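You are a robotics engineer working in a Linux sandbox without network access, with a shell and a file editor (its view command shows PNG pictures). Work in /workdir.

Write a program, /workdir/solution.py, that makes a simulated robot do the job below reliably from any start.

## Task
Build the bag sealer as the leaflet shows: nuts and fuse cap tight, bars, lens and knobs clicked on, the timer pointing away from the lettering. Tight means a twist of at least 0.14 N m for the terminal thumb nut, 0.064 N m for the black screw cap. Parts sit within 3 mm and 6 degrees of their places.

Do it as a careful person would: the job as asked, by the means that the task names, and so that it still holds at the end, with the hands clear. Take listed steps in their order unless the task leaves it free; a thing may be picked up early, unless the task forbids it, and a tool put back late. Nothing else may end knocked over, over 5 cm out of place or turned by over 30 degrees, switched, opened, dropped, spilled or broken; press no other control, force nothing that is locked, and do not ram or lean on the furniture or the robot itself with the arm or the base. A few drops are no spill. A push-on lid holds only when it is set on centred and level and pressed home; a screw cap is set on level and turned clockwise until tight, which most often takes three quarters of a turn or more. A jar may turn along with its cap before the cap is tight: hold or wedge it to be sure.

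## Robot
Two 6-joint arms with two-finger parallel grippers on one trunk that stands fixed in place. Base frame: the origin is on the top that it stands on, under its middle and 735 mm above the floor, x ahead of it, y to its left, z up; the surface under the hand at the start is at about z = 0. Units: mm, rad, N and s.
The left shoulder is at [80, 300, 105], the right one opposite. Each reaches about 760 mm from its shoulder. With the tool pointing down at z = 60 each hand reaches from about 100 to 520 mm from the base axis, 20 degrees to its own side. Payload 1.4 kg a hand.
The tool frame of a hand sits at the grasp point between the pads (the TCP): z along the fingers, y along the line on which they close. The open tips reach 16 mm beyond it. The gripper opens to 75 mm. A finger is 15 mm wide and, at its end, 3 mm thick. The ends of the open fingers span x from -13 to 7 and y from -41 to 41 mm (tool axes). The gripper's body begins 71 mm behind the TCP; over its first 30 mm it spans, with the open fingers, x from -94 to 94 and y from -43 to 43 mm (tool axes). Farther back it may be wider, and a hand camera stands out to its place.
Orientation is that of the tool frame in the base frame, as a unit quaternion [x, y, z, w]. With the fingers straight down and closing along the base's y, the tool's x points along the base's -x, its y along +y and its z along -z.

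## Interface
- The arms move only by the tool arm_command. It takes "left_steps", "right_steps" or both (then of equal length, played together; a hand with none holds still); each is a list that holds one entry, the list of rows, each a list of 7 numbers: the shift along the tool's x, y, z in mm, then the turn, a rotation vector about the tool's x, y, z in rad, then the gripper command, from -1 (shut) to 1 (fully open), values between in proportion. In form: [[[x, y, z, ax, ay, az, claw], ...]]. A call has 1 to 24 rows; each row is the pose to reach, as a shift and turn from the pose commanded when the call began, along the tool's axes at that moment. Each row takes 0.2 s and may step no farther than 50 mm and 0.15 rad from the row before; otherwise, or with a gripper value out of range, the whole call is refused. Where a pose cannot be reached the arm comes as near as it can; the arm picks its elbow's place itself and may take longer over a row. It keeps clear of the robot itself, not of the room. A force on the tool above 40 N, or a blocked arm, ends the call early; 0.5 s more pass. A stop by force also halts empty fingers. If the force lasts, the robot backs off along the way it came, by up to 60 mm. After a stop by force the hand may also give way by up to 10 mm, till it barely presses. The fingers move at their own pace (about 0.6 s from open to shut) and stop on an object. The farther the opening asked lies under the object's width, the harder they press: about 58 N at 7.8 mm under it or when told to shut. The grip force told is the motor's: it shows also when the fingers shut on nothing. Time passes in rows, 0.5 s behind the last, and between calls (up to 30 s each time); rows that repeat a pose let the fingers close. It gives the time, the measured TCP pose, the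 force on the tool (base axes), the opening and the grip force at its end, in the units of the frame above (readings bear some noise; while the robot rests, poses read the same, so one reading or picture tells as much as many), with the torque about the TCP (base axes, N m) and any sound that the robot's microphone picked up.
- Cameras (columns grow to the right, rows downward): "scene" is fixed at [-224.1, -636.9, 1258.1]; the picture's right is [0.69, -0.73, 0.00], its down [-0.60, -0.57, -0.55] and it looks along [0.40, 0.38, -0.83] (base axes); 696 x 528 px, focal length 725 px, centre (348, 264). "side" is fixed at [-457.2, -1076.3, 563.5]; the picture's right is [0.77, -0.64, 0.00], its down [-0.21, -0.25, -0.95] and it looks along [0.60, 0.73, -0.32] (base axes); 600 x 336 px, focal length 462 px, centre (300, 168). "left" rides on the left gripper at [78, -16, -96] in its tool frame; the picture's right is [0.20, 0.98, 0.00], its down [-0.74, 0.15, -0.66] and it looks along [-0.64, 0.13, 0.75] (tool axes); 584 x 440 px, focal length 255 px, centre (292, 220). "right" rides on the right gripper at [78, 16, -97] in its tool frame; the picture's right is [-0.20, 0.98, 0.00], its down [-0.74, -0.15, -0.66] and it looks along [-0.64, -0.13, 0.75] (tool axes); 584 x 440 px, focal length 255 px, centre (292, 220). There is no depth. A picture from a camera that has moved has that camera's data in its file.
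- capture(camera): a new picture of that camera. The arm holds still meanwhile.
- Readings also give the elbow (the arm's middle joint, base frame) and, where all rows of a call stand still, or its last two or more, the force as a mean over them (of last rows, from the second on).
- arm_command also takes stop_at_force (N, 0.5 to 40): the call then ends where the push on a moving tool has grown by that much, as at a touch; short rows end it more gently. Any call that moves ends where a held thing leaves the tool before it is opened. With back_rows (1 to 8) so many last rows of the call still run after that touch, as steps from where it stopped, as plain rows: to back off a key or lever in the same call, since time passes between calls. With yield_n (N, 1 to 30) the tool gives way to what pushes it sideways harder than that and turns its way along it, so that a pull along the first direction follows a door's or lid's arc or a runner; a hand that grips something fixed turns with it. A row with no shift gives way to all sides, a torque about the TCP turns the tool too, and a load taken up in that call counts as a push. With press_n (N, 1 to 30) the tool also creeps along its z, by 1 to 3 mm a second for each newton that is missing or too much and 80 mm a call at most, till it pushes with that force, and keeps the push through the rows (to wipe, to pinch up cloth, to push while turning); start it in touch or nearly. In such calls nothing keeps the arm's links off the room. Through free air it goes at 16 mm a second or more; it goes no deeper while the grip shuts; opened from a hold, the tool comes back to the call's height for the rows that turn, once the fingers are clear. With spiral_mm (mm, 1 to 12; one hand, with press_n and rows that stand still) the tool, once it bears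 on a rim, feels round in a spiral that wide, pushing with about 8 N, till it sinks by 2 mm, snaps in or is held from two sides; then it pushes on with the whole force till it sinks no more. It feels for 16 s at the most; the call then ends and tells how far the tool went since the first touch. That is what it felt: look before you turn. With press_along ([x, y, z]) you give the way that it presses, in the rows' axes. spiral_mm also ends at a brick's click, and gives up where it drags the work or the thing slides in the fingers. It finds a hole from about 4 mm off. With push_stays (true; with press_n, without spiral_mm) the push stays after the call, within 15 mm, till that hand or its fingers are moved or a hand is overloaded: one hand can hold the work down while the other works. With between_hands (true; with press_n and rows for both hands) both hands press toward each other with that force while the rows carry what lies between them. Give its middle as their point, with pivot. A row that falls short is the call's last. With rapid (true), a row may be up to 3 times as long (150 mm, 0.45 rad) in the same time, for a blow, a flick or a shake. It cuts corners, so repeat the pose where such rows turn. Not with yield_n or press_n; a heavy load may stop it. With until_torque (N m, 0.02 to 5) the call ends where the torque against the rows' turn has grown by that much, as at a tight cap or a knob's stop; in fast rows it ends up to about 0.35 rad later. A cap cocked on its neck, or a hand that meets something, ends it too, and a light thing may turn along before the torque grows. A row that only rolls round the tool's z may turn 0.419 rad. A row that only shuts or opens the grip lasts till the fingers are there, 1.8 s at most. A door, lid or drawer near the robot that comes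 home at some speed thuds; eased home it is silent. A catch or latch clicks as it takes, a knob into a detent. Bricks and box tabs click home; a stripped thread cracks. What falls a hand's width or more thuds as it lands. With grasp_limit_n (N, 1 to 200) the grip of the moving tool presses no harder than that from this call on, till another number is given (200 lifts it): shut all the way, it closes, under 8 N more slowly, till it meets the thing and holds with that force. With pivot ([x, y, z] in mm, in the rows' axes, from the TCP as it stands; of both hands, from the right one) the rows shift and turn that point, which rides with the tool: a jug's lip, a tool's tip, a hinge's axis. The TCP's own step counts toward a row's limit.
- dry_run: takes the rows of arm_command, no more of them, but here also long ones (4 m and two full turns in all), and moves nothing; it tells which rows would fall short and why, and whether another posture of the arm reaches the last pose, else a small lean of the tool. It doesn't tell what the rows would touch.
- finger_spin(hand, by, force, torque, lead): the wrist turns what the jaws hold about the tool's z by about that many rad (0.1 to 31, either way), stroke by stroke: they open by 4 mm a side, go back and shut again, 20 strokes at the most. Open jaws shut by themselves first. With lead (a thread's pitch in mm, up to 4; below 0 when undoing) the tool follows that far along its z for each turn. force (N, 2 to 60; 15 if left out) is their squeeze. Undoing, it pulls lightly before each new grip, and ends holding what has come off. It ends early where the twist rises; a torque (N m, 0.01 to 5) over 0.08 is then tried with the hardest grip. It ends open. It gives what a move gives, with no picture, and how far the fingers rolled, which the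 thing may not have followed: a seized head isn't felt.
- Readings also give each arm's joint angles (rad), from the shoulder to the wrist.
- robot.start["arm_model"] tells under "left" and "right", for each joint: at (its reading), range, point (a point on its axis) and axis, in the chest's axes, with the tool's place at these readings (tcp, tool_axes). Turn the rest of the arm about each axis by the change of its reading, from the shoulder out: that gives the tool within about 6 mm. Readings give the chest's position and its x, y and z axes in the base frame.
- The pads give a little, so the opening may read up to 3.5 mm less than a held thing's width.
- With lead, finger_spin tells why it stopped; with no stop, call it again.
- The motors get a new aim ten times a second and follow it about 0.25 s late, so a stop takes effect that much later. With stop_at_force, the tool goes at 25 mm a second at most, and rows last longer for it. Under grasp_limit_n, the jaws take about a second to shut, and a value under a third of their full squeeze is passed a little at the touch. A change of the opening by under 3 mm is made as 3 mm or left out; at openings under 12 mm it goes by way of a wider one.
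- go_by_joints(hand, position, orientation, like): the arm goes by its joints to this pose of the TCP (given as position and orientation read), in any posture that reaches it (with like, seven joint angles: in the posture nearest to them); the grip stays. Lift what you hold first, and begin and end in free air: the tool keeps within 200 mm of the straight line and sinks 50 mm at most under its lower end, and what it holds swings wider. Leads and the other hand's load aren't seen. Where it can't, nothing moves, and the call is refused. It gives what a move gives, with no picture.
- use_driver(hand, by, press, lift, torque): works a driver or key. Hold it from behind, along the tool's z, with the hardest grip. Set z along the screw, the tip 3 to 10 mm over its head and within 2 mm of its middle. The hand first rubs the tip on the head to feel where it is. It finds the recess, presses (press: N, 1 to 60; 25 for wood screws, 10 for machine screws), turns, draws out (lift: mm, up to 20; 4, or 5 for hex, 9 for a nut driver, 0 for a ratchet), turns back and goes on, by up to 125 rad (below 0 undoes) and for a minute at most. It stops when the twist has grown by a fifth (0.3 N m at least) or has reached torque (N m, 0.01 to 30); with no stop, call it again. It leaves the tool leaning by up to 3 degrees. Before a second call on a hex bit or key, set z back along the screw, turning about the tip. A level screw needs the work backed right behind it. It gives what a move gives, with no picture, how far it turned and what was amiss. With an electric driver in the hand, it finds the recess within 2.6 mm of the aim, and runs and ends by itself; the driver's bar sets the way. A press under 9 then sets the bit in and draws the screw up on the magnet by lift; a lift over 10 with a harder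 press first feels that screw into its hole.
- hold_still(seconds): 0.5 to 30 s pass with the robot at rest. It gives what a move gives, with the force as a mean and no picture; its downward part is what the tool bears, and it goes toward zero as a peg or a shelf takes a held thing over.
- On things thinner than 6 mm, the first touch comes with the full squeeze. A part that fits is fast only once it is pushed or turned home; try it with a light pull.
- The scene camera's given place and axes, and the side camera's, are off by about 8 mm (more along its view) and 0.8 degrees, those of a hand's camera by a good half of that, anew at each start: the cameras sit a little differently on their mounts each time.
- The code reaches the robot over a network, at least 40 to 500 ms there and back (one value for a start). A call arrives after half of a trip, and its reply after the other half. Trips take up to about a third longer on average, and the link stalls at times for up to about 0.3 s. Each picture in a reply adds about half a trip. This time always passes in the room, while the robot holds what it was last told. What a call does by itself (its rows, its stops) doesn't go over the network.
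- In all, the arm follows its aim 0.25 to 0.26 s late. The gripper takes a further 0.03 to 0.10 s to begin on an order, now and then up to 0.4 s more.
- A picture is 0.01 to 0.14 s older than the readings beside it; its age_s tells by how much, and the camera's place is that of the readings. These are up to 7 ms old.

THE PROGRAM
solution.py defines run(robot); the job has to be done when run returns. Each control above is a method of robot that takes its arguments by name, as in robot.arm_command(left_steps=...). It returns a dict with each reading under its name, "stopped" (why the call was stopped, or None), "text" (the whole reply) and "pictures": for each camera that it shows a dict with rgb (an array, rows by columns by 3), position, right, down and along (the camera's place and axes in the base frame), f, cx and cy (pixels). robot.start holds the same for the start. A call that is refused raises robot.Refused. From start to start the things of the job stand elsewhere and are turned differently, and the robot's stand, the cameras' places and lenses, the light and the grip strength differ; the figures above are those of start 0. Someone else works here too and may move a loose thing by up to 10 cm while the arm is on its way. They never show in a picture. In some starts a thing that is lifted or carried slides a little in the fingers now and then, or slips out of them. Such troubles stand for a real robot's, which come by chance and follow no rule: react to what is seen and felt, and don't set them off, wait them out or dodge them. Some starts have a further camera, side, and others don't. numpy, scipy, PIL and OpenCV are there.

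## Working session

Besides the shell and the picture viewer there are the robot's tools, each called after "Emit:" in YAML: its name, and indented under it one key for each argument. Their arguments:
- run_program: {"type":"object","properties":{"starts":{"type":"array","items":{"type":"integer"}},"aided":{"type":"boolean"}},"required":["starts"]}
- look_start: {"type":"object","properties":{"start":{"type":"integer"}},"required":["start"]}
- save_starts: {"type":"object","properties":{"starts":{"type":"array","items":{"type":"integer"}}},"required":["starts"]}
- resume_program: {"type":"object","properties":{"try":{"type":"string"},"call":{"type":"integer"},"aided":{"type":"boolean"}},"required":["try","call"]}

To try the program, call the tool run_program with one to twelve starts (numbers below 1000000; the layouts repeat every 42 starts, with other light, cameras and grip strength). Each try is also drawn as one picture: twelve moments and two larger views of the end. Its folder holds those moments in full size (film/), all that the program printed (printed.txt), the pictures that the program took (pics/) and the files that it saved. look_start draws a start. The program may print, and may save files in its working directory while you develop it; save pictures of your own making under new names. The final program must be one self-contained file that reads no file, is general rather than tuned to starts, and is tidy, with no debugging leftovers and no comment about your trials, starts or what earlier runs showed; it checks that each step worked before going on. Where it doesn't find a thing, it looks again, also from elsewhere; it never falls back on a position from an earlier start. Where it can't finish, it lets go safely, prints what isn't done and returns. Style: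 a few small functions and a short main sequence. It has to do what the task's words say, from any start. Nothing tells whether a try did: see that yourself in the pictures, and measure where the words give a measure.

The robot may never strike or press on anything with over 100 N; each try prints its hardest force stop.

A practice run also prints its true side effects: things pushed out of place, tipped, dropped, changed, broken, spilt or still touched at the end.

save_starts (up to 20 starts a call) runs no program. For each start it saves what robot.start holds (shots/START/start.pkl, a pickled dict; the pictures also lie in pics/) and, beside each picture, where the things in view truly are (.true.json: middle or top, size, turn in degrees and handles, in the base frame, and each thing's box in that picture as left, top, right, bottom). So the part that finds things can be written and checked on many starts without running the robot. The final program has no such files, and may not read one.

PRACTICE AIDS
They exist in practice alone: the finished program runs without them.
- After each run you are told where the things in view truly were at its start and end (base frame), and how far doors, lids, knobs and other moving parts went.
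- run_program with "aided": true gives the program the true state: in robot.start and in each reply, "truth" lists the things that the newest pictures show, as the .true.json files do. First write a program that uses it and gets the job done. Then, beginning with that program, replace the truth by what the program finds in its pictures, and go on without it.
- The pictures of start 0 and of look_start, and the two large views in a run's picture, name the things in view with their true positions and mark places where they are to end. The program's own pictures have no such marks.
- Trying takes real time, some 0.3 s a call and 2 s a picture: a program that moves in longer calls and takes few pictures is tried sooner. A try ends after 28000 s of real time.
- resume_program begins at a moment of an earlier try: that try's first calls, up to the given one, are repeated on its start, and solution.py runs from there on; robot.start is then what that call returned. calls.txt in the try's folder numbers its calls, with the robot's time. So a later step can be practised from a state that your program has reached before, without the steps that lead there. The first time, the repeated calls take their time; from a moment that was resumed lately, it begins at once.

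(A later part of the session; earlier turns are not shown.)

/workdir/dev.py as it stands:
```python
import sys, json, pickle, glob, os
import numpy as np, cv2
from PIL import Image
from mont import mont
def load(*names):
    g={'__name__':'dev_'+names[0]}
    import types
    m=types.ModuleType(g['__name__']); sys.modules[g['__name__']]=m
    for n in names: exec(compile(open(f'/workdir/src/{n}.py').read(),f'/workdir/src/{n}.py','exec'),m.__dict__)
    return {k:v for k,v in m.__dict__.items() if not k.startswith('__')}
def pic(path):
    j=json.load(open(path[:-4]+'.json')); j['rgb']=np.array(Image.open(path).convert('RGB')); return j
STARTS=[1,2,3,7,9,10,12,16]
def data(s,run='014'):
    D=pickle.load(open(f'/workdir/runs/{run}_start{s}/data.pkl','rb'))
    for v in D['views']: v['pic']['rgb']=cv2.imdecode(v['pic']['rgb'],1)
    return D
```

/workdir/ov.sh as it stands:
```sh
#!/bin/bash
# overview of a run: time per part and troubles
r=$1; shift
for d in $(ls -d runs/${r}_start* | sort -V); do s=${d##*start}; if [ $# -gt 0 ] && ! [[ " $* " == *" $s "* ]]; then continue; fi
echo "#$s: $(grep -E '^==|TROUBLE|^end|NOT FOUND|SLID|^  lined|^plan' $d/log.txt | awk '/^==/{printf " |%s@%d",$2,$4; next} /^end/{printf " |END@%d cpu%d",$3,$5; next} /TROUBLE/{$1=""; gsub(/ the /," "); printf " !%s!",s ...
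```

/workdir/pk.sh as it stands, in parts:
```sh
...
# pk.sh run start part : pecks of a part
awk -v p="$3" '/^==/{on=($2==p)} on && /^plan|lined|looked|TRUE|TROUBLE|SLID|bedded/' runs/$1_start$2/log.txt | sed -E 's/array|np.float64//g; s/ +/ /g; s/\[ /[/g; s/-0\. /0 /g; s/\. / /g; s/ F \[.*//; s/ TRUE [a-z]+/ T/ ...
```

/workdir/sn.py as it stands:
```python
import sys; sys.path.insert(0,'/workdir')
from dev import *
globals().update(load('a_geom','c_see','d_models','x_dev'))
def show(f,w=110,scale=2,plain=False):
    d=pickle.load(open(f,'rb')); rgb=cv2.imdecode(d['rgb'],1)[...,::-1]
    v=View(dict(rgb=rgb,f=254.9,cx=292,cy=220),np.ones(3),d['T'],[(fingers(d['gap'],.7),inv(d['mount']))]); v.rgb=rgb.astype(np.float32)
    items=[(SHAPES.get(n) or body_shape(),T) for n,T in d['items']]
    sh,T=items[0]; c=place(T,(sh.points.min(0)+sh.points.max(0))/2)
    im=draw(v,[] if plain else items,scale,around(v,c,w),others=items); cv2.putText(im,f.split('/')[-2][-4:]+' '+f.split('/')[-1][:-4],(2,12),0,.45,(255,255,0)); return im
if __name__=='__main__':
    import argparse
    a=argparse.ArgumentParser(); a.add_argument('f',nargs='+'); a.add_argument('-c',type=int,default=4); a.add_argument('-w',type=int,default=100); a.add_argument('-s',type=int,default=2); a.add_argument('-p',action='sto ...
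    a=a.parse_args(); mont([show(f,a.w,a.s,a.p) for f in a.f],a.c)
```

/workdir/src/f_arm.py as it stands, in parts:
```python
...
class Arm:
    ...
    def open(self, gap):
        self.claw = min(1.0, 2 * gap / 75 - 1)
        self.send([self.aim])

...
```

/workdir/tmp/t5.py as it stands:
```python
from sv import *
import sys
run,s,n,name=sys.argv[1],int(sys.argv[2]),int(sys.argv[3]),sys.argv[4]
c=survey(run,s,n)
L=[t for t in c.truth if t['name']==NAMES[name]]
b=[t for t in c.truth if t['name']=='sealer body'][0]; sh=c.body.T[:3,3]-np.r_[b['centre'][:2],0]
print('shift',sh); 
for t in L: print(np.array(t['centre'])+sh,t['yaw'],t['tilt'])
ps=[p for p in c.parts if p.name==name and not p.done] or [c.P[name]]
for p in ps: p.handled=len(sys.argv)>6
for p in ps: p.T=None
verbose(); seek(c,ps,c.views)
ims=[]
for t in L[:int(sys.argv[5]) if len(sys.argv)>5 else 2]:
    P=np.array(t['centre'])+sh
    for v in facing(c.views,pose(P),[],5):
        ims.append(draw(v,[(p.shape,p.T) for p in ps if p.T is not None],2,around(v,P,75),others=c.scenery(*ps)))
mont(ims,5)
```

Emit:
run_program:
  starts: [58,66,68,69,70,78,42,44,45,49,51,52]
  aided: true

```text
start 58: the program ran to its end; ended at 2783 s after 1548 calls; force stops 0; side effects: none; picture: runs/035_start58/film.png
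truly, at the start (base frame, mm): sealer body middle [305.0, 56.0, 53.0], turned -91.0 degrees; white insulator bar middle [352.0, 393.0, 14.0], turned -90.0 degrees; heating strip middle [406.0, 393.0, 17.0], turned -90.0 degrees; brown non-stick cover middle [458.0, 392.0, 16.0], turned -90.0 degrees; return spring middle [118.0, 243.0, 21.0], turned 68.0 degrees; sealer arm middle [446.0, 92.0, 31.0], turned -96.0 degrees; red hinge pin middle [329.0, -346.0, 15.0], turned -73.0 degrees; fuse middle [270.0, -237.0, 22.0], turned -81.0 degrees; terminal thumb nut middle [236.0, 406.0, 7.0], turned -110.0 degrees; clamp bar middle [393.0, -248.0, 21.0], turned -81.0 degrees; clamp bar middle [441.0, -240.0, 21.0], turned -81.0 degrees; black push knob middle [458.0, -348.0, 23.0], turned -56.0 degrees; black screw cap middle [279.0, -291.0, 21.0], turned -81.0 degrees; orange lamp lens middle [348.0, -302.0, 14.0], turned -112.0 degrees; white timer knob middle [344.0, -203.0, 15.0], turned -131.0 degrees; sealer fittings tray middle [359.0, -289.0, 9.0], turned -81.0 degrees
truly, at the end (base frame, mm): sealer body middle [305.0, 56.0, 53.0], turned -91.0 degrees; white insulator bar middle [315.0, -12.0, 70.0], turned 89.0 degrees; heating strip middle [314.0, -12.0, 80.0], turned 88.0 degrees; brown non-stick cover middle [315.0, -12.0, 72.0], turned 89.0 degrees; return spring middle [318.0, 103.0, 83.0], turned 141.0 degrees; sealer arm middle [317.0, 83.0, 118.0], turned -92.0 degrees; red hinge pin middle [314.0, 206.0, 92.0], turned -91.0 degrees; fuse middle [268.0, 97.0, 78.0], turned -76.0 degrees; terminal thumb nut middle [317.0, 70.0, 89.0], turned 169.0 degrees; clamp bar middle [296.0, -12.0, 79.0], turned 89.0 degrees; clamp bar middle [334.0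, -12.0, 79.0], turned 89.0 degrees; black push knob middle [312.0, -47.0, 162.0], turned 19.0 degrees; black screw cap middle [269.0, 97.0, 83.0], turned -22.0 degrees; orange lamp lens middle [265.0, 45.0, 70.0], turned -30.0 degrees; white timer knob middle [274.0, 155.0, 73.0], turned -92.0 degrees; sealer parts tray middle [374.0, 393.0, 9.0], turned -90.0 degrees

start 66: the program ran to its end; ended at 3714 s after 2229 calls; force stops 0; side effects: none; picture: runs/035_start66/film.png
truly, at the start (base frame, mm): sealer body middle [251.0, -43.0, 53.0], turned -87.0 degrees; white insulator bar middle [331.0, 315.0, 14.0], turned -91.0 degrees; heating strip middle [385.0, 314.0, 17.0], turned -91.0 degrees; brown non-stick cover middle [437.0, 314.0, 16.0], turned -91.0 degrees; return spring middle [328.0, 164.0, 21.0], turned -151.0 degrees; sealer arm middle [418.0, 10.0, 31.0], turned -76.0 degrees; red hinge pin middle [393.0, -226.0, 9.0], turned -86.0 degrees; terminal thumb nut middle [494.0, 307.0, 7.0], turned 87.0 degrees; terminal thumb nut middle [270.0, 338.0, 13.0], turned -125.0 degrees; clamp bar middle [388.0, -319.0, 13.0], turned -90.0 degrees; clamp bar middle [453.0, -320.0, 21.0], turned -90.0 degrees; black push knob middle [230.0, -370.0, 17.0], turned 77.0 degrees; black screw cap middle [298.0, -354.0, 18.0], turned 87.0 degrees; orange lamp lens middle [463.0, -402.0, 14.0], turned -147.0 degrees; white timer knob middle [381.0, -440.0, 15.0], turned -178.0 degrees; sealer parts tray middle [353.0, 315.0, 9.0], turned -91.0 degrees
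truly, at the end (base frame, mm): sealer body middle [251.0, -43.0, 53.0], turned -87.0 degrees; white insulator bar middle [267.0, -110.0, 70.0], turned 93.0 degrees; heating strip middle [267.0, -109.0, 80.0], turned 93.0 degrees; brown non-stick cover middle [267.0, -109.0, 72.0], turned 93.0 degrees; return spring middle [260.0, 6.0, 83.0], turned -179.0 degrees; sealer arm middle [418.0, 10.0, 31.0], turned -76.0 degrees; red hinge pin middle [393.0, -226.0, 9.0], turned -86.0 degrees; terminal thumb nut middle [263.0, -28.0, 89.0], turned -10.0 degrees; terminal thumb nut middle [271.0, -192.0, 89.0], turned 179.0 degrees; clamp bar middle [248.0, -111.0, 79.0], turned -87.0 degrees; clamp bar middle [286.0, -109.0, 79.0], turned 93.0 degrees; black push knob middle [230.0, -370.0, 17.0], turned 77.0 degrees; black screw cap middle [298.0, -354.0, 18.0], turned 87.0 degrees; orange lamp lens middle [463.0, -402.0, 14.0], turned -147.0 degrees; white timer knob middle [389.0, -442.0, 15.0], turned -180.0 degrees; sealer fittings tray middle [365.0, -355.0, 9.0], turned -90.0 degrees
Stopped, as DEV CAP. Not done: timer, lens, cap, lever, pin, knob

start 68: the program ran to its end; ended at 2339 s after 1407 calls; force stops 0; side effects: none; picture: runs/035_start68/film.png
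truly, at the start (base frame, mm): sealer body middle [260.0, -28.0, 53.0], turned -98.0 degrees; white insulator bar middle [343.0, 285.0, 14.0], turned -90.0 degrees; heating strip middle [397.0, 285.0, 17.0], turned -90.0 degrees; brown non-stick cover middle [456.0, 310.0, 16.0], turned -101.0 degrees; return spring middle [261.0, 232.0, 27.0], turned -116.0 degrees; sealer arm middle [448.0, -13.0, 31.0], turned -100.0 degrees; red hinge pin middle [254.0, -419.0, 14.0], turned -73.0 degrees; terminal thumb nut middle [236.0, 369.0, 9.0], turned -73.0 degrees; terminal thumb nut middle [290.0, 285.0, 13.0], turned -90.0 degrees; clamp bar middle [407.0, -344.0, 21.0], turned -90.0 degrees; clamp bar middle [455.0, -344.0, 21.0], turned -90.0 degrees; black push knob middle [441.0, -439.0, 23.0], turned -90.0 degrees; black screw cap middle [311.0, -367.0, 18.0], turned -120.0 degrees; orange lamp lens middle [362.0, -376.0, 14.0], turned -50.0 degrees; white timer knob middle [344.0, -305.0, 15.0], turned -87.0 degrees; sealer parts tray middle [365.0, 285.0, 9.0], turned -90.0 degrees
truly, at the end (base frame, mm): sealer body middle [260.0, -28.0, 53.0], turned -99.0 degrees; white insulator bar middle [262.0, -97.0, 70.0], turned -99.0 degrees; heating strip middle [262.0, -97.0, 80.0], turned -99.0 degrees; brown non-stick cover middle [263.0, -98.0, 72.0], turned 81.0 degrees; return spring middle [279.0, 17.0, 83.0], turned -167.0 degrees; sealer arm middle [275.0, -3.0, 118.0], turned -99.0 degrees; red hinge pin middle [288.0, 120.0, 92.0], turned -98.0 degrees; terminal thumb nut middle [274.0, -16.0, 89.0], turned -60.0 degrees; terminal thumb nut middle [250.0, -178.0, 89.0], turned -124.0 degrees; clamp bar middle [243.0, -95.0, 79.0], turned 82.0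 degrees; clamp bar middle [280.0, -100.0, 79.0], turned 81.0 degrees; black push knob middle [254.0, -132.0, 163.0], turned -22.0 degrees; black screw cap middle [229.0, 17.0, 83.0], turned -57.0 degrees; orange lamp lens middle [219.0, -34.0, 70.0], turned 13.0 degrees; white timer knob middle [242.0, 74.0, 73.0], turned -100.0 degrees; sealer fittings tray middle [367.0, -379.0, 9.0], turned -90.0 degrees

start 69: the program ran to its end; ended at 2614 s after 1542 calls; force stops 0; side effects: none; picture: runs/035_start69/film.png
truly, at the start (base frame, mm): sealer body middle [261.0, 120.0, 53.0], turned 92.0 degrees; white insulator bar middle [375.0, 454.0, 14.0], turned -80.0 degrees; heating strip middle [428.0, 463.0, 17.0], turned -80.0 degrees; brown non-stick cover middle [479.0, 472.0, 16.0], turned -80.0 degrees; return spring middle [165.0, 337.0, 21.0], turned -137.0 degrees; sealer arm middle [434.0, 107.0, 31.0], turned -90.0 degrees; red hinge pin middle [262.0, -317.0, 9.0], turned -88.0 degrees; terminal thumb nut middle [312.0, 504.0, 13.0], turned -80.0 degrees; terminal thumb nut middle [236.0, 481.0, 7.0], turned -55.0 degrees; clamp bar middle [389.0, -155.0, 21.0], turned -94.0 degrees; clamp bar middle [436.0, -159.0, 21.0], turned -94.0 degrees; black push knob middle [388.0, -263.0, 23.0], turned -41.0 degrees; black screw cap middle [192.0, -162.0, 12.0], turned 162.0 degrees; orange lamp lens middle [318.0, -271.0, 14.0], turned -134.0 degrees; white timer knob middle [340.0, -129.0, 15.0], turned 85.0 degrees; sealer fittings tray middle [346.0, -187.0, 9.0], turned -94.0 degrees
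truly, at the end (base frame, mm): sealer body middle [261.0, 120.0, 53.0], turned 92.0 degrees; white insulator bar middle [246.0, 188.0, 70.0], turned 92.0 degrees; heating strip middle [247.0, 187.0, 80.0], turned 92.0 degrees; brown non-stick cover middle [246.0, 187.0, 72.0], turned -88.0 degrees; return spring middle [250.0, 73.0, 83.0], turned 0.0 degrees; sealer arm middle [249.0, 93.0, 118.0], turned 92.0 degrees; red hinge pin middle [260.0, -30.0, 92.0], turned 91.0 degrees; terminal thumb nut middle [244.0, 270.0, 89.0], turned 176.0 degrees; terminal thumb nut middle [249.0, 106.0, 89.0], turned 174.0 degrees; clamp bar middle [265.0, 188.0, 79.0], turned -89.0 degrees; clamp bar middle [228.0, 187.0, 79.0], turned -88.0 degrees; black push knob middle [245.0, 223.0, 163.0], turned -39.0 degrees; black screw cap middle [299.0, 81.0, 83.0], turned -160.0 degrees; white timer knob middle [296.0, 23.0, 73.0], turned 90.0 degrees; sealer parts tray middle [396.0, 458.0, 9.0], turned -80.0 degrees; sealer fittings tray middle [346.0, -188.0, 9.0], turned -94.0 degrees

start 70: the program ran to its end; ended at 2802 s after 1577 calls; force stops 0; side effects: none; picture: runs/035_start70/film.png
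truly, at the start (base frame, mm): sealer body middle [259.0, -40.0, 53.0], turned -105.0 degrees; white insulator bar middle [358.0, 297.0, 14.0], turned -84.0 degrees; heating strip middle [412.0, 303.0, 17.0], turned -84.0 degrees; brown non-stick cover middle [463.0, 308.0, 16.0], turned -84.0 degrees; return spring middle [211.0, 261.0, 21.0], turned -163.0 degrees; sealer arm middle [420.0, -2.0, 31.0], turned -95.0 degrees; red hinge pin middle [361.0, -415.0, 15.0], turned -90.0 degrees; terminal thumb nut middle [456.0, 223.0, 13.0], turned 50.0 degrees; terminal thumb nut middle [263.0, 378.0, 13.0], turned -10.0 degrees; clamp bar middle [405.0, -320.0, 21.0], turned -90.0 degrees; clamp bar middle [453.0, -320.0, 21.0], turned -90.0 degrees; black push knob middle [351.0, -475.0, 17.0], turned 48.0 degrees; black screw cap middle [306.0, -368.0, 18.0], turned -10.0 degrees; orange lamp lens middle [421.0, -395.0, 14.0], turned -94.0 degrees; white timer knob middle [359.0, -324.0, 15.0], turned -179.0 degrees; sealer parts tray middle [380.0, 299.0, 9.0], turned -84.0 degrees
truly, at the end (base frame, mm): sealer body middle [259.0, -40.0, 53.0], turned -106.0 degrees; white insulator bar middle [252.0, -108.0, 70.0], turned -106.0 degrees; heating strip middle [252.0, -108.0, 80.0], turned -105.0 degrees; brown non-stick cover middle [252.0, -108.0, 72.0], turned 74.0 degrees; return spring middle [283.0, 3.0, 83.0], turned 107.0 degrees; sealer arm middle [276.0, -17.0, 118.0], turned -106.0 degrees; red hinge pin middle [304.0, 104.0, 92.0], turned -105.0 degrees; terminal thumb nut middle [274.0, -29.0, 89.0], turned 8.0 degrees; terminal thumb nut middle [230.0, -187.0, 89.0], turned 64.0 degrees; clamp bar middle [234.0, -103.0, 79.0], turned -105.0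 degrees; clamp bar middle [270.0, -113.0, 79.0], turned -106.0 degrees; black push knob middle [239.0, -142.0, 162.0], turned 94.0 degrees; black screw cap middle [234.0, 9.0, 83.0], turned -40.0 degrees; orange lamp lens middle [217.0, -41.0, 70.0], turned -37.0 degrees; white timer knob middle [253.0, 64.0, 73.0], turned -105.0 degrees; sealer fittings tray middle [365.0, -355.0, 9.0], turned -90.0 degrees

start 78: the program ran to its end; ended at 2173 s after 1226 calls; force stops 0; side effects: none; picture: runs/035_start78/film.png
truly, at the start (base frame, mm): sealer body middle [249.0, 16.0, 53.0], turned -86.0 degrees; white insulator bar middle [304.0, 345.0, 14.0], turned -92.0 degrees; heating strip middle [358.0, 343.0, 17.0], turned -92.0 degrees; brown non-stick cover middle [410.0, 341.0, 16.0], turned -92.0 degrees; return spring middle [220.0, 323.0, 27.0], turned 72.0 degrees; sealer arm middle [402.0, -28.0, 31.0], turned -92.0 degrees; red hinge pin middle [214.0, -395.0, 15.0], turned 141.0 degrees; fuse middle [216.0, -253.0, 22.0], turned -90.0 degrees; terminal thumb nut middle [223.0, 425.0, 13.0], turned 119.0 degrees; terminal thumb nut middle [393.0, 430.0, 13.0], turned 178.0 degrees; clamp bar middle [336.0, -284.0, 21.0], turned -90.0 degrees; clamp bar middle [384.0, -284.0, 21.0], turned -90.0 degrees; black push knob middle [394.0, -405.0, 23.0], turned -91.0 degrees; black screw cap middle [216.0, -308.0, 21.0], turned -90.0 degrees; orange lamp lens middle [298.0, -345.0, 14.0], turned -99.0 degrees; white timer knob middle [274.0, -278.0, 15.0], turned -90.0 degrees
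truly, at the end (base frame, mm): sealer body middle [249.0, 16.0, 53.0], turned -86.0 degrees; white insulator bar middle [267.0, -51.0, 70.0], turned 94.0 degrees; heating strip middle [266.0, -50.0, 80.0], turned 94.0 degrees; brown non-stick cover middle [267.0, -50.0, 72.0], turned 94.0 degrees; return spring middle [258.0, 64.0, 83.0], turned -30.0 degrees; sealer arm middle [258.0, 44.0, 118.0], turned -86.0 degrees; red hinge pin middle [243.0, 166.0, 92.0], turned -85.0 degrees; fuse middle [209.0, 52.0, 78.0], turned 139.0 degrees; terminal thumb nut middle [273.0, -133.0, 89.0], turned 8.0 degrees; clamp bar middle [247.0, -52.0, 79.0], turned -85.0 degrees; clamp bar middle [285.0, -50.0, 79.0], turned -86.0 degrees; black push knob middle [267.0, -87.0, 162.0], turned -11.0 degrees; black screw cap middle [209.0, 53.0, 83.0], turned 34.0 degrees; orange lamp lens middle [210.0, 1.0, 70.0], turned -13.0 degrees; white timer knob middle [209.0, 111.0, 73.0], turned -85.0 degrees; sealer parts tray middle [326.0, 344.0, 9.0], turned -92.0 degrees

start 42: the program ran to its end; ended at 2150 s after 1329 calls; force stops 0; side effects: none; picture: runs/035_start42/film.png
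truly, at the start (base frame, mm): sealer body middle [277.0, -54.0, 53.0], turned -83.0 degrees; white insulator bar middle [352.0, 306.0, 14.0], turned -88.0 degrees; heating strip middle [406.0, 308.0, 17.0], turned -88.0 degrees; brown non-stick cover middle [458.0, 309.0, 16.0], turned -88.0 degrees; return spring middle [175.0, 240.0, 21.0], turned 144.0 degrees; sealer arm middle [443.0, 8.0, 31.0], turned -93.0 degrees; red hinge pin middle [310.0, -449.0, 15.0], turned -159.0 degrees; fuse middle [285.0, -290.0, 22.0], turned -90.0 degrees; terminal thumb nut middle [236.0, 310.0, 7.0], turned -8.0 degrees; terminal thumb nut middle [470.0, 391.0, 13.0], turned -90.0 degrees; clamp bar middle [405.0, -320.0, 21.0], turned -90.0 degrees; clamp bar middle [453.0, -320.0, 21.0], turned -90.0 degrees; black push knob middle [422.0, -417.0, 23.0], turned -30.0 degrees; black screw cap middle [371.0, -481.0, 11.0], turned -85.0 degrees; orange lamp lens middle [294.0, -335.0, 14.0], turned -166.0 degrees; white timer knob middle [292.0, -382.0, 15.0], turned 78.0 degrees
truly, at the end (base frame, mm): sealer body middle [277.0, -54.0, 53.0], turned -83.0 degrees; white insulator bar middle [297.0, -120.0, 70.0], turned 97.0 degrees; heating strip middle [297.0, -120.0, 80.0], turned 97.0 degrees; brown non-stick cover middle [298.0, -121.0, 72.0], turned -83.0 degrees; return spring middle [283.0, -6.0, 83.0], turned 77.0 degrees; sealer arm middle [285.0, -26.0, 118.0], turned -84.0 degrees; red hinge pin middle [264.0, 95.0, 92.0], turned -83.0 degrees; fuse middle [235.0, -19.0, 78.0], turned -38.0 degrees; terminal thumb nut middle [306.0, -202.0, 89.0], turned -61.0 degrees; clamp bar middle [315.0, -118.0, 79.0], turned 97.0 degrees; clamp bar middle [278.0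, -123.0, 79.0], turned 97.0 degrees; black push knob middle [300.0, -156.0, 163.0], turned 23.0 degrees; black screw cap middle [235.0, -19.0, 83.0], turned -141.0 degrees; orange lamp lens middle [238.0, -71.0, 70.0], turned -100.0 degrees; white timer knob middle [233.0, 39.0, 73.0], turned -83.0 degrees; sealer fittings tray middle [365.0, -355.0, 9.0], turned -90.0 degrees

start 44: the program ran to its end; ended at 2106 s after 1300 calls; force stops 0; side effects: none; picture: runs/035_start44/film.png
truly, at the start (base frame, mm): sealer body middle [270.0, -28.0, 53.0], turned -93.0 degrees; white insulator bar middle [343.0, 285.0, 14.0], turned -90.0 degrees; heating strip middle [397.0, 285.0, 17.0], turned -90.0 degrees; brown non-stick cover middle [449.0, 285.0, 16.0], turned -90.0 degrees; return spring middle [259.0, 236.0, 27.0], turned 100.0 degrees; sealer arm middle [428.0, -22.0, 31.0], turned -89.0 degrees; red hinge pin middle [363.0, -437.0, 15.0], turned -116.0 degrees; fuse middle [285.0, -290.0, 22.0], turned -90.0 degrees; terminal thumb nut middle [267.0, 357.0, 13.0], turned 134.0 degrees; terminal thumb nut middle [494.0, 363.0, 9.0], turned 100.0 degrees; clamp bar middle [405.0, -320.0, 21.0], turned -90.0 degrees; clamp bar middle [358.0, -323.0, 13.0], turned 63.0 degrees; black push knob middle [469.0, -411.0, 23.0], turned -92.0 degrees; black screw cap middle [441.0, -300.0, 18.0], turned -24.0 degrees; orange lamp lens middle [360.0, -241.0, 8.0], turned 9.0 degrees; white timer knob middle [294.0, -441.0, 15.0], turned 80.0 degrees
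truly, at the end (base frame, mm): sealer body middle [270.0, -28.0, 53.0], turned -93.0 degrees; white insulator bar middle [279.0, -96.0, 70.0], turned -93.0 degrees; heating strip middle [279.0, -96.0, 80.0], turned -93.0 degrees; brown non-stick cover middle [280.0, -98.0, 72.0], turned -93.0 degrees; return spring middle [284.0, 19.0, 83.0], turned 53.0 degrees; sealer arm middle [283.0, -1.0, 118.0], turned -93.0 degrees; red hinge pin middle [283.0, 122.0, 92.0], turned -92.0 degrees; fuse middle [236.0, 14.0, 78.0], turned 177.0 degrees; terminal thumb nut middle [276.0, -178.0, 89.0], turned 57.0 degrees; terminal thumb nut middle [283.0, -14.0, 89.0], turned 9.0 degrees; clamp bar middle [298.0, -97.0, 79.0], turned 87.0 degrees; clamp bar middle [260.0, -95.0, 79.0], turned 88.0 degrees; black push knob middle [276.0, -132.0, 163.0], turned -18.0 degrees; black screw cap middle [235.0, 14.0, 83.0], turned 110.0 degrees; orange lamp lens middle [230.0, -38.0, 70.0], turned -19.0 degrees; white timer knob middle [242.0, 72.0, 73.0], turned -91.0 degrees

start 45: the program ran to its end; ended at 3832 s after 2509 calls; force stops 0; side effects: none; picture: runs/035_start45/film.png
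truly, at the start (base frame, mm): sealer body middle [315.0, 116.0, 53.0], turned -94.0 degrees; white insulator bar middle [343.0, 435.0, 14.0], turned -90.0 degrees; heating strip middle [397.0, 435.0, 17.0], turned -90.0 degrees; brown non-stick cover middle [449.0, 435.0, 16.0], turned -90.0 degrees; return spring middle [139.0, 406.0, 21.0], turned -42.0 degrees; sealer arm middle [438.0, 95.0, 31.0], turned -95.0 degrees; red hinge pin middle [280.0, -247.0, 15.0], turned 120.0 degrees; terminal thumb nut middle [228.0, 509.0, 7.0], turned -61.0 degrees; terminal thumb nut middle [341.0, 551.0, 9.0], turned -168.0 degrees; clamp bar middle [392.0, -184.0, 13.0], turned 92.0 degrees; clamp bar middle [453.0, -170.0, 21.0], turned -90.0 degrees; black push knob middle [431.0, -278.0, 23.0], turned 92.0 degrees; black screw cap middle [297.0, -185.0, 18.0], turned -122.0 degrees; orange lamp lens middle [285.0, -293.0, 14.0], turned 176.0 degrees; white timer knob middle [340.0, -121.0, 15.0], turned 155.0 degrees; sealer fittings tray middle [365.0, -205.0, 9.0], turned -90.0 degrees
truly, at the end (base frame, mm): sealer body middle [315.0, 116.0, 53.0], turned -94.0 degrees; white insulator bar middle [322.0, 48.0, 70.0], turned 86.0 degrees; heating strip middle [322.0, 48.0, 80.0], turned 86.0 degrees; brown non-stick cover middle [449.0, 435.0, 16.0], turned -90.0 degrees; return spring middle [139.0, 406.0, 21.0], turned -42.0 degrees; sealer arm middle [438.0, 95.0, 31.0], turned -95.0 degrees; red hinge pin middle [280.0, -247.0, 15.0], turned 120.0 degrees; terminal thumb nut middle [328.0, 129.0, 89.0], turned -143.0 degrees; terminal thumb nut middle [316.0, -34.0, 94.0], turned -168.0 degrees; clamp bar middle [392.0, -184.0, 13.0], turned 92.0 degrees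; clamp bar middle [453.0, -170.0, 21.0], turned -90.0 degrees; black push knob middle [431.0, -278.0, 23.0], turned 92.0 degrees; black screw cap middle [297.0, -185.0, 18.0], turned -122.0 degrees; orange lamp lens middle [285.0, -293.0, 14.0], turned 176.0 degrees; white timer knob middle [340.0, -121.0, 15.0], turned 155.0 degrees; sealer parts tray middle [365.0, 435.0, 9.0], turned -90.0 degrees
Stopped, as DEV CAP. Not done: nut, cover, bar, bar, spring, fuse, timer, lens, cap, lever, pin, knob

start 49: the program ran to its end; ended at 2967 s after 1574 calls; force stops 0; side effects: none; picture: runs/035_start49/film.png
truly, at the start (base frame, mm): sealer body middle [245.0, 127.0, 53.0], turned 92.0 degrees; white insulator bar middle [343.0, 435.0, 14.0], turned -90.0 degrees; heating strip middle [397.0, 435.0, 17.0], turned -90.0 degrees; brown non-stick cover middle [449.0, 435.0, 16.0], turned -90.0 degrees; return spring middle [209.0, 351.0, 21.0], turned -32.0 degrees; sealer arm middle [441.0, 92.0, 31.0], turned -86.0 degrees; red hinge pin middle [346.0, -247.0, 15.0], turned 130.0 degrees; terminal thumb nut middle [256.0, 512.0, 13.0], turned -164.0 degrees; terminal thumb nut middle [494.0, 410.0, 9.0], turned 25.0 degrees; clamp bar middle [401.0, -185.0, 21.0], turned -91.0 degrees; clamp bar middle [449.0, -185.0, 21.0], turned -91.0 degrees; black push knob middle [434.0, -280.0, 23.0], turned -91.0 degrees; black screw cap middle [264.0, -169.0, 17.0], turned 78.0 degrees; orange lamp lens middle [263.0, -253.0, 14.0], turned 50.0 degrees; white timer knob middle [334.0, -147.0, 15.0], turned -142.0 degrees; sealer fittings tray middle [360.0, -219.0, 9.0], turned -91.0 degrees
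truly, at the end (base frame, mm): sealer body middle [244.0, 127.0, 53.0], turned 92.0 degrees; white insulator bar middle [229.0, 195.0, 70.0], turned 92.0 degrees; heating strip middle [230.0, 196.0, 80.0], turned 92.0 degrees; brown non-stick cover middle [229.0, 194.0, 72.0], turned 92.0 degrees; return spring middle [234.0, 80.0, 83.0], turned 61.0 degrees; sealer arm middle [233.0, 100.0, 118.0], turned 93.0 degrees; red hinge pin middle [245.0, -23.0, 92.0], turned 92.0 degrees; terminal thumb nut middle [227.0, 277.0, 89.0], turned 173.0 degrees; terminal thumb nut middle [233.0, 113.0, 89.0], turned -32.0 degrees; clamp bar middle [249.0, 196.0, 79.0], turned 92.0 degrees; clamp bar middle [211.0, 194.0, 79.0], turned 92.0 degrees; black push knob middle [227.0, 230.0, 163.0], turned -61.0 degrees; black screw cap middle [283.0, 89.0, 83.0], turned 154.0 degrees; white timer knob middle [281.0, 31.0, 73.0], turned 91.0 degrees; sealer parts tray middle [365.0, 435.0, 9.0], turned -90.0 degrees; sealer fittings tray middle [360.0, -219.0, 9.0], turned -91.0 degrees

start 51: the program ran to its end; ended at 2964 s after 1882 calls; force stops 0; side effects: none; picture: runs/035_start51/film.png
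truly, at the start (base frame, mm): sealer body middle [248.0, 74.0, 53.0], turned -86.0 degrees; white insulator bar middle [346.0, 400.0, 14.0], turned -90.0 degrees; heating strip middle [400.0, 401.0, 17.0], turned -90.0 degrees; brown non-stick cover middle [453.0, 375.0, 16.0], turned 74.0 degrees; return spring middle [200.0, 322.0, 21.0], turned -178.0 degrees; sealer arm middle [399.0, 65.0, 31.0], turned -99.0 degrees; red hinge pin middle [335.0, -354.0, 14.0], turned 33.0 degrees; terminal thumb nut middle [261.0, 475.0, 13.0], turned 96.0 degrees; terminal thumb nut middle [293.0, 400.0, 13.0], turned -90.0 degrees; clamp bar middle [405.0, -220.0, 21.0], turned -90.0 degrees; clamp bar middle [453.0, -220.0, 21.0], turned -90.0 degrees; black push knob middle [440.0, -315.0, 23.0], turned -90.0 degrees; black screw cap middle [346.0, -268.0, 18.0], turned 87.0 degrees; white timer knob middle [343.0, -215.0, 15.0], turned -90.0 degrees; sealer fittings tray middle [365.0, -255.0, 9.0], turned -90.0 degrees; sealer parts tray middle [368.0, 401.0, 9.0], turned -90.0 degrees
truly, at the end (base frame, mm): sealer body middle [248.0, 74.0, 53.0], turned -86.0 degrees; white insulator bar middle [265.0, 7.0, 70.0], turned 94.0 degrees; heating strip middle [265.0, 7.0, 80.0], turned 94.0 degrees; brown non-stick cover middle [265.0, 8.0, 72.0], turned -86.0 degrees; return spring middle [256.0, 123.0, 83.0], turned 66.0 degrees; sealer arm middle [399.0, 65.0, 31.0], turned -99.0 degrees; red hinge pin middle [335.0, -354.0, 14.0], turned 33.0 degrees; fuse middle [208.0, 111.0, 78.0], turned -70.0 degrees; terminal thumb nut middle [271.0, -75.0, 89.0], turned -9.0 degrees; terminal thumb nut middle [259.0, 89.0, 89.0], turned 167.0 degrees; clamp bar middle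 [247.0, 6.0, 79.0], turned -86.0 degrees; clamp bar middle [284.0, 9.0, 79.0], turned -86.0 degrees; black push knob middle [440.0, -315.0, 23.0], turned -90.0 degrees; black screw cap middle [343.0, -267.0, 18.0], turned 165.0 degrees; orange lamp lens middle [286.0, 162.0, 70.0], turned 59.0 degrees; white timer knob middle [208.0, 169.0, 73.0], turned -85.0 degrees
Stopped, as DEV CAP. Not done: lens, cap, lever, pin, knob

start 52: the program ran to its end; ended at 3286 s after 1792 calls; force stops 0; side effects: none; picture: runs/035_start52/film.png
truly, at the start (base frame, mm): sealer body middle [247.0, -32.0, 53.0], turned -78.0 degrees; white insulator bar middle [343.0, 285.0, 14.0], turned -90.0 degrees; heating strip middle [397.0, 285.0, 17.0], turned -90.0 degrees; brown non-stick cover middle [449.0, 285.0, 16.0], turned -90.0 degrees; return spring middle [206.0, 234.0, 21.0], turned -62.0 degrees; sealer arm middle [386.0, -19.0, 31.0], turned -92.0 degrees; red hinge pin middle [236.0, -446.0, 15.0], turned 128.0 degrees; terminal thumb nut middle [256.0, 309.0, 13.0], turned 52.0 degrees; terminal thumb nut middle [494.0, 374.0, 9.0], turned -164.0 degrees; clamp bar middle [324.0, -329.0, 13.0], turned -139.0 degrees; clamp bar middle [417.0, -311.0, 21.0], turned -90.0 degrees; black push knob middle [432.0, -404.0, 23.0], turned -74.0 degrees; black screw cap middle [249.0, -337.0, 21.0], turned -90.0 degrees; orange lamp lens middle [349.0, -490.0, 8.0], turned 136.0 degrees; white timer knob middle [324.0, -261.0, 15.0], turned 60.0 degrees; sealer parts tray middle [365.0, 285.0, 9.0], turned -90.0 degrees
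truly, at the end (base frame, mm): sealer body middle [248.0, -32.0, 53.0], turned -78.0 degrees; white insulator bar middle [274.0, -96.0, 70.0], turned -78.0 degrees; heating strip middle [273.0, -96.0, 80.0], turned -78.0 degrees; brown non-stick cover middle [274.0, -94.0, 72.0], turned -78.0 degrees; return spring middle [249.0, 17.0, 83.0], turned -156.0 degrees; sealer arm middle [253.0, -3.0, 118.0], turned -79.0 degrees; red hinge pin middle [223.0, 117.0, 92.0], turned -78.0 degrees; clamp bar middle [255.0, -100.0, 79.0], turned -79.0 degrees; clamp bar middle [291.0, -92.0, 79.0], turned 102.0 degrees; black push knob middle [277.0, -131.0, 163.0], turned -4.0 degrees; black screw cap middle [203.0, 0.0, 83.0], turned 26.0 degrees; orange lamp lens middle [211.0, -51.0, 70.0], turned 28.0 degrees; white timer knob middle [195.0, 58.0, 73.0], turned -79.0 degrees; sealer fittings tray middle [329.0, -347.0, 9.0], turned -90.0 degrees; sealer parts tray middle [365.0, 285.0, 9.0], turned -90.0 degrees; yellow t-shirt middle [199.0, 686.0, 35.0], its own corners (two of the hem, then the upper outer ends) [[223.0, 626.0, 1.0], [176.0, 677.0, 1.0], [210.0, 792.0, 1.0], [238.0, 711.0, 1.0]], the middle of its top edge [220.0, 702.0, 77.0], 17% lying open
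```

```bash
cd /workdir; cp -r src tmp/src_035; ./ov.sh 035 | cut -c1-900
```

```text
#42:  |insulator@0 l.. |strip@272 l. |nut@342 l. |nut@634 l. |cover@1022 l.. |bar@1168 r. |bar@1228 r. |spring@1295 l. |fuse@1357 r. |timer@1411 r. |lens@1467 r. |cap@1551 r r. |lever@1856 l. |pin@1945 r. |knob@2087 r. |END@2150 cpu326
#44:  |insulator@0 l. |strip@197 l. |nut@245 l. |nut@543 l. |cover@853 l.. |bar@989 r. |bar@1091 r r. |spring@1216 l. |fuse@1273 r. |timer@1346 r. |lens@1429 r. |cap@1489 r r l. |lever@1775 l. |pin@1890 r. |knob@2021 r. |END@2105 cpu347
#45:  |insulator@0 l. |strip@178 l. |nut@243 l. |nut@527 l........ ! nut does not go in! l........ ! nut does not go in! l~~. ! nut does not go in! l ! fingers did not get round nut! l r. ! nut does not go in! r ! fingers did not get round nut! l........ ! nut does not go in! l........ ! nut does not go in! r. |END@3832 cpu516
#49:  |insulator@0 l. |strip@291 l. |nut@358 l~. |nut@747 l. |cover@1111 l. |bar@1170 r l. |bar@1304 r l. |spring@1476 l ! fingers did not get round spring! l. |fuse@1741 r. |timer@1812 r. |lens@1896 r. |cap@2045 r l. |lever@2367 l r.. |pin@2716 r. |knob@2832 r l. |END@2966 cpu337
#51:  |insulator@0 l. |strip@192 l. |nut@255 l. |nut@497 l. |cover@800 l. |bar@867 r. |bar@931 r. |spring@1017 l. |fuse@1071 r.~ |timer@1134 r. |lens@1207 r r l........ ! lens does not go in! l........ ! lens does not go in! l r ! lens is not where it was! ?lens ! lens is not to be seen! l r ! lens is not where it was! l........ ! lens does not go in! |END@2964 cpu460
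#52:  |insulator@0 l.. |strip@281 l. |nut@355 l. |nut@740 l. |cover@1204 l.. |bar@1366 r. |bar@1458 r r r. |spring@1689 l. |fuse@1762 r. |timer@1837 r. |lens@1929 r........ ! lens does not go in! r r l r r. |cap@2818 r. |lever@3019 l. |pin@3098 r. |knob@3190 r. |END@3286 cpu337
#58:  |insulator@0 l. |strip@267 l. |nut@338 l. |nut@635 l. |cover@952 l. |bar@1008 r ! bar is not where it was! r. |bar@1306 r. |spring@1401 l. |fuse@1482 r. |timer@1541 r. |lens@1647 r...~ ! lens does not go in! r. |cap@2063 r r r. |lever@2343 l. |pin@2469 r. |knob@2679 r. |END@2783 cpu334
#66:  |insulator@0 ?bar ?timer l. |strip@198 l. |nut@270 l. |nut@595 l. |cover@962 l ! cover is not where it was! ?timer l......~.~~~. |bar@1704 r. |bar@1821 r r. |spring@1983 l. |fuse@2065 r. |timer@2169 ?timer ! timer is not to be seen! ?timer ! timer is not to be seen! ?timer ! timer is not to be seen! ?timer ! timer is not to be seen! ?timer ! timer is not to be seen! ?timer ! timer is not to be seen! ?timer ! timer is not to be seen! ?timer ! timer is not to be seen! ?timer ! timer is not to be seen! ?timer ! timer is not to be seen! |END@3714 cpu936
#68:  |insulator@0 l ! insulator is not where it was! l. |strip@404 l. |nut@472 l. |nut@788 l. |cover@1105 l..~. |bar@1298 r. |bar@1378 r. |spring@1448 l. |fuse@1497 r. |timer@1555 r. |lens@1621 r. |cap@1676 r r l. |lever@1999 l. |pin@2148 r. |knob@2232 r. |END@2338 cpu331
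#69:  |insulator@0 l. |strip@205 l. |nut@287 l. |nut@574 l. |cover@859 l. |bar@906 r ! bar does not come over its place! r l. |bar@1356 r l. |spring@1569 l. |fuse@1622 l~. |timer@1724 r. |lens@1820 r. |cap@1893 r l. |lever@2187 l r. |pin@2331 r r. |knob@2467 r l. |END@2614 cpu362
#70:  |insulator@0 l.. |strip@327 l. |nut@389 l. |nut@735 l. |cover@1224 l ! cover is not where it was! l r. |bar@1531 r. |bar@1588 r. |spring@1714 l. |fuse@1783 r. |timer@1838 r. |lens@1906 r. |cap@1969 r r. |lever@2226 l. ! lever is not where it was let go! |pin@2523 r. |knob@2681 r. |END@2802 cpu357
#78:  |insulator@0 l. |strip@240 l. |nut@373 l. |nut@685 l. |cover@1074 l. |bar@1143 r. |bar@1267 r. |spring@1373 l. |fuse@1437 r. |timer@1495 r. |lens@1554 r. |cap@1654 r. |lever@1867 l. |pin@2006 r. |knob@2092 r. |END@2173 cpu186
```

```bash
cd /workdir; awk '/^== nut/{n++} n==2' runs/035_start45/log.txt > tmp/l.txt; awk '/^plan|lined|looked|TRUE|TROUBLE|SLID|RES nut|see h0|gap.*width|stroke|inspect/' tmp/l.txt | sed -E 's/array|np.float64//g; s/ +/ /g; s/\[ /[/g; s/-0\. /0 /g; s/\. / /g; s/ F \[.*//; s/ TRUE [a-z]+/ T/; s/[()]//g; s/ take.*contact//' | awk '/lined|^plan|TROUBLE|RES/{printf "\n"} {printf "%s |",$0} END{print ""}' | cut -c1-190 | awk '/lined/{k++; if(k>3) next} /plan/{k=0} {print}' | head -50; grep 'RES nut' runs/035_start45/log.txt | head -2; ls runs/035_start45/*nut.pkl | sed 's#runs/035_start45/##g' | head -24 | tr '\n' ' '
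```

```text
plan nut left [0 0 10] tilt -15.0 inset 11 | see h0 [47 53.4 56.4] [1.9 0.9 0.4 0.1 0.9 0 ] miss [-0.7 -0.1 1.3 0.3 0.6 -0.2] | gap 19.6 width 20.7 44.3 |
 lined [-0.1 -0.4 17 ] tilt 0.5 | looked [0.2 -0.4 12.8] tilt 0.7 | T [-0.4, -1.5, 16.6], 42, 145.0 |
 lined [0.2 -0.5 18 ] tilt 0.7 | looked [1 0 12.7] tilt 0.3 | T [-0.4, -0.5, 16.6], 42, 145.0 |
 lined [0.3 0.4 16.6] tilt 0.1 | looked [0.7 0 12.8] tilt 1.1 | T [-0.4, -0.5, 16.6], 42, 145.0 |
TROUBLE the nut does not go in |
RES nut [342.8 558.7 7.1] [1.8 7.7 -1.9] tilt 0/46 True |
plan nut left [0 0 10] tilt -30.0 inset 11 | see h0 [58 59.9 60.4] [-0.6 1 3.3 0.6 -0.1 0 ] miss [0 0 0.2 0.1 -0.3 -0.2] | gap 19.6 width 20.7 44.9 |
 lined [0 0.2 19.6] tilt 1.4 | looked [0.8 0.2 16.7] tilt 1.6 | T [0.5, 0.5, 16.6], 47, 145.0 |
 lined [0.2 -0.1 19.7] tilt 1.5 | looked [1.7 0.5 16.7] tilt 0.2 | T [0.4, 1.5, 16.6], 48, 145.0 |
 lined [0.2 0 18.6] tilt 0.3 | looked [0.8 -0.6 16.7] tilt 1.0 | T [0.6, -0.5, 16.6], 47, 145.0 |
TROUBLE the nut does not go in |
RES nut [342 557.2 6.7] [0 7.2 -2.3] tilt 14/46 False |
plan nut left [0 0 10] tilt -15.0 inset 11 | see h0 [50.3 49.1 48.8] [-2 1.3 1.5 2.2 10.3 0 ] miss [-1.6 -0.2 -0.4 -1.1 4.4 0.4] | gap 19.6 width 20.7 44.1 | SLID 0.39 [-1.1 -0.1 -1 -0.8 11.
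 lined [0 -0.1 18.4] tilt 0.5 | looked [2.1 0.3 12.1] tilt 1.2 | T [-3.2, -3.7, 13.6], 8, 151.0 |
TROUBLE the nut does not go in |
RES nut [343.6 552.6 10.4] [2.6 2.6 1.4] tilt 90/45 True |
plan nut left [0 0 10] tilt -97.5 inset 11 | see h0 [46.3 41.8 40.1] [-0.4 -0.1 -0.1 -7.8 0.2 0 ] miss [0 -0.5 6.8 0 0.1 2.8] |
TROUBLE the fingers did not get round the nut |
RES nut [343.1 554.8 10.4] [2.1 4.8 1.4] tilt 90/45 True |
plan nut left [0 0 10] tilt -82.5 inset 11 | see h0 [62.3 57.1 52.6] [0.5 0.5 0.1 -4.2 -0.7 0 ] miss [0.8 0.5 0.7 -0.5 0 0.9] | gap 19.6 width 20.7 44.5 | T [-163.9, 0.1, 0.6], 0, -50.0 |
plan nut right [0 0 10] tilt 60.0 inset 11 | see h0 [65.1 36.6 64.4] [-4.5 -3.7 -2.9 -1.7 18 0 ] miss [-6.1 -1.1 1.8 -0.2 10.8 -0.9] | gap 19.6 width 20.7 45.0 |
 lined [0.1 -0.4 17.9] tilt 1.5 | looked [-1.7 -0.4 12.6] tilt 0.7 | T [0.3, 3.5, 16.6], 26, 178.0 |
TROUBLE the nut does not go in |
RES nut [187.4 156.9 10.4] [2.4 2.9 1.4] tilt 90/46 True |
plan nut right [0 0 10] tilt 60.0 inset 11 | see h0 [39.2 39.6 46.7] [-0.8 -1.9 -3.5 1.3 -0.2 0 ] miss [6.5 1.6 -4.5 0.3 0.8 0.3] |
TROUBLE the fingers did not get round the nut |
RES nut [188 157.5 10.4] [3 3.5 1.4] tilt 90/46 True |
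plan nut left [0 0 10] tilt -60.0 inset 11 | see h0 [53.9 53.9 53.1] [-3.7 -1.7 0.8 4.6 1.5 0 ] miss [0 0.8 -0.6 -0.2 0.4 0.5] | gap 19.6 width 20.7 45.0 |
 lined [0.3 0.1 17.3] tilt 1.0 | looked [5.2 -0.8 13.9] tilt 1.6 | T [3.9, 9.8, 12.6], 47, 179.0 |
 lined [0 -0.5 18.8] tilt 1.4 | looked [4.1 0.8 12.8] tilt 1.6 | T [2.6, 12.7, 10.6], 45, 176.0 |
 lined [0.3 -0.3 18 ] tilt 0.8 | looked [2.6 -0.9 15.6] tilt 1.8 | T [3 , 7.7, 14.6], 48, 178.0 |
TROUBLE the nut does not go in |
RES nut [189.8 159.1 10.4] [3.8 4.1 1.4] tilt 90/46 True |
plan nut left [0 0 10] tilt -60.0 inset 11 | see h0 [55.8 52.6 46.9] [-3.4 -3.7 1.8 -18.9 0.8 0 ] miss [-0.5 -0.4 -0.2 1.6 -0.1 -1.8] | gap 19.6 width 20.7 45.7 |
 lined [-0.4 -0.4 17.8] tilt 0.6 | looked [2.7 -1.9 17.8] tilt 1.7 | T [3.1, 5.7, 16.6], 45, 153.0 |
 lined [0.2 -0.5 17.8] tilt 0.7 | looked [5.5 -0.5 15.2] tilt 1.2 | T [2.9, 8.7, 13.6], 45, 153.0 |
 lined [-0.1 -0.4 17.7] tilt 0.4 | looked [3.4 -3.8 15.6] tilt 1.9 | T [6.1, 6.9, 14.6], 45, 154.0 |
TROUBLE the nut does not go in |
RES nut [187.2 159.5 7.5] [1.2 3.5 -1.5] tilt 46/46 False |
plan nut right [0 0 10] tilt 30.0 inset 11 | see h0 [63.9 68.4 70.9] [-0.4 -2.1 -0.3 -1 1.8 0 ] miss [-1.1 0.8 0.8 0.3 1 0.6] | gap 19.2 width 20.7 44.7 |
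 lined [-0.3 0.2 19.2] tilt 0.8 | looked [-0.1 -0.1 3.4] tilt 0.7 | T [-0.4, -0.5, 5.6], 0, -75.0 | T [-0.4, -0.5, 5.6], 0, -74.0 | inspect 0.71 0.72 [-0.6 0.1 5.7 0 0 0 ] [-0.1 -0.2 3 -0.2 
RES nut [227.7 516.5   7.1] [-0.3  7.5  0.1] tilt 0/0 True
RES nut [340.3 559.3   7.1] [-0.7  8.3 -1.9] tilt 0/46 True
s018_p_nut.pkl s019_p_nut.pkl s020_p_nut.pkl s021_m_nut.pkl s022_m_nut.pkl s023_m_nut.pkl s024_m_nut.pkl s025_m_nut.pkl s026_r_nut.pkl s027_r_nut.pkl s028_p_nut.pkl s029_p_nut.pkl s030_p_nut.pkl s031_m_nut.pkl s032_m_nut.pkl s033_m_nut.pkl s034_m_nut.pkl s035_m_nut.pkl s036_m_nut.pkl s037_m_nut.pkl s038_m_nut.pkl s039_m_nut.pkl s040_m_nut.pkl s041_m_nut.pkl 
```

```bash
cd /workdir; grep -h -E '^    nut|down nut' runs/035_start45/log.txt | head -24; python3 sn.py runs/035_start45/s02[89]_*.pkl runs/035_start45/s03[0123]_*.pkl -w 60 -s 3 -c 6; cp tmp/m.png tmp/m1.png; cd tmp;  OMP_NUM_THREADS=1 python3 t5.py 035 45 1 nut 2>&1 | tail -22 | cut -c1-110; python3 -c "
from PIL import Image
a,b=Image.open('m1.png'),Image.open('m.png'); a=a.resize((1500,a.height*1500//a.width)); c=Image.new('RGB',(1500,a.height+b.height)); c.paste(a,(0,0)); c.paste(b,(0,a.height)); c.save('m.png')"
```

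```text
    nut 0.72 25 0.72 bur 0.00 [227.6 516.7   5.9] 1
    nut 0.60 26 0.60 bur 0.00 [340.4 559.3   5.8] 16
    nut 0.39 26 0.39 bur 0.00 [ 290.8 -290.2   10.6] 7
    nut -0.01 10 -0.01 bur 0.21 [324.3 300.7  10.8] 81
    nut 0.21 9 0.21 bur 0.00 [343.9 305.7   9. ] 77
    nut 0.12 22 0.12 bur 0.00 [134.5 414.1  13.8] 86
    nut -0.14 7 -0.14 bur 0.66 [448.9 491.8   9.8] 24
    nut 0.09 17 0.09 bur 0.00 [123.4 423.4   9.8] 97
    nut 0.07 11 0.07 bur 0.03 [259.2 325.2   4.1] 23
    nut -0.04 7 -0.04 bur 0.13 [474.  -87.9   2.1] 7
      down nut True 0.8 1.2  0.72 0.72
      down nut True 15.6 2.2  0.60 0.55
      down nut True 13.1 1.6  0.61 0.55
      down nut False 13.1 1.7  0.62 0.52
      down nut True 3.5 1.8  0.59 0.56
      down nut True 0.7 1.2  0.60 0.61
      down nut True 1.7 1.1  0.58 0.57
      down nut True 0.6 2.4  0.59 0.59
      down nut True 1.3 1.4  0.54 0.54
    nut 0.22 3 0.22 bur 0.00 [309.2 -26.2  88.6] 35
    nut 0.67 26 0.67 bur 0.00 [187.1 159.5   7.6] 46
      down nut False 44.1 8.0  0.70 0.44
shift [ 2.1  4.3 -0. ]
[230.1 513.3   7. ] -61.0 0
[343.1 555.3   9. ] -168.0 46
    nut 0.71 26 0.71 bur 0.00 [227.5 516.9   5.5] 3
    nut 0.61 26 0.61 bur 0.00 [340.5 558.4   6.9] 17
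      down nut True 2.6 1.6  0.71 0.71
      down nut True 16.8 2.1  0.62 0.56
```

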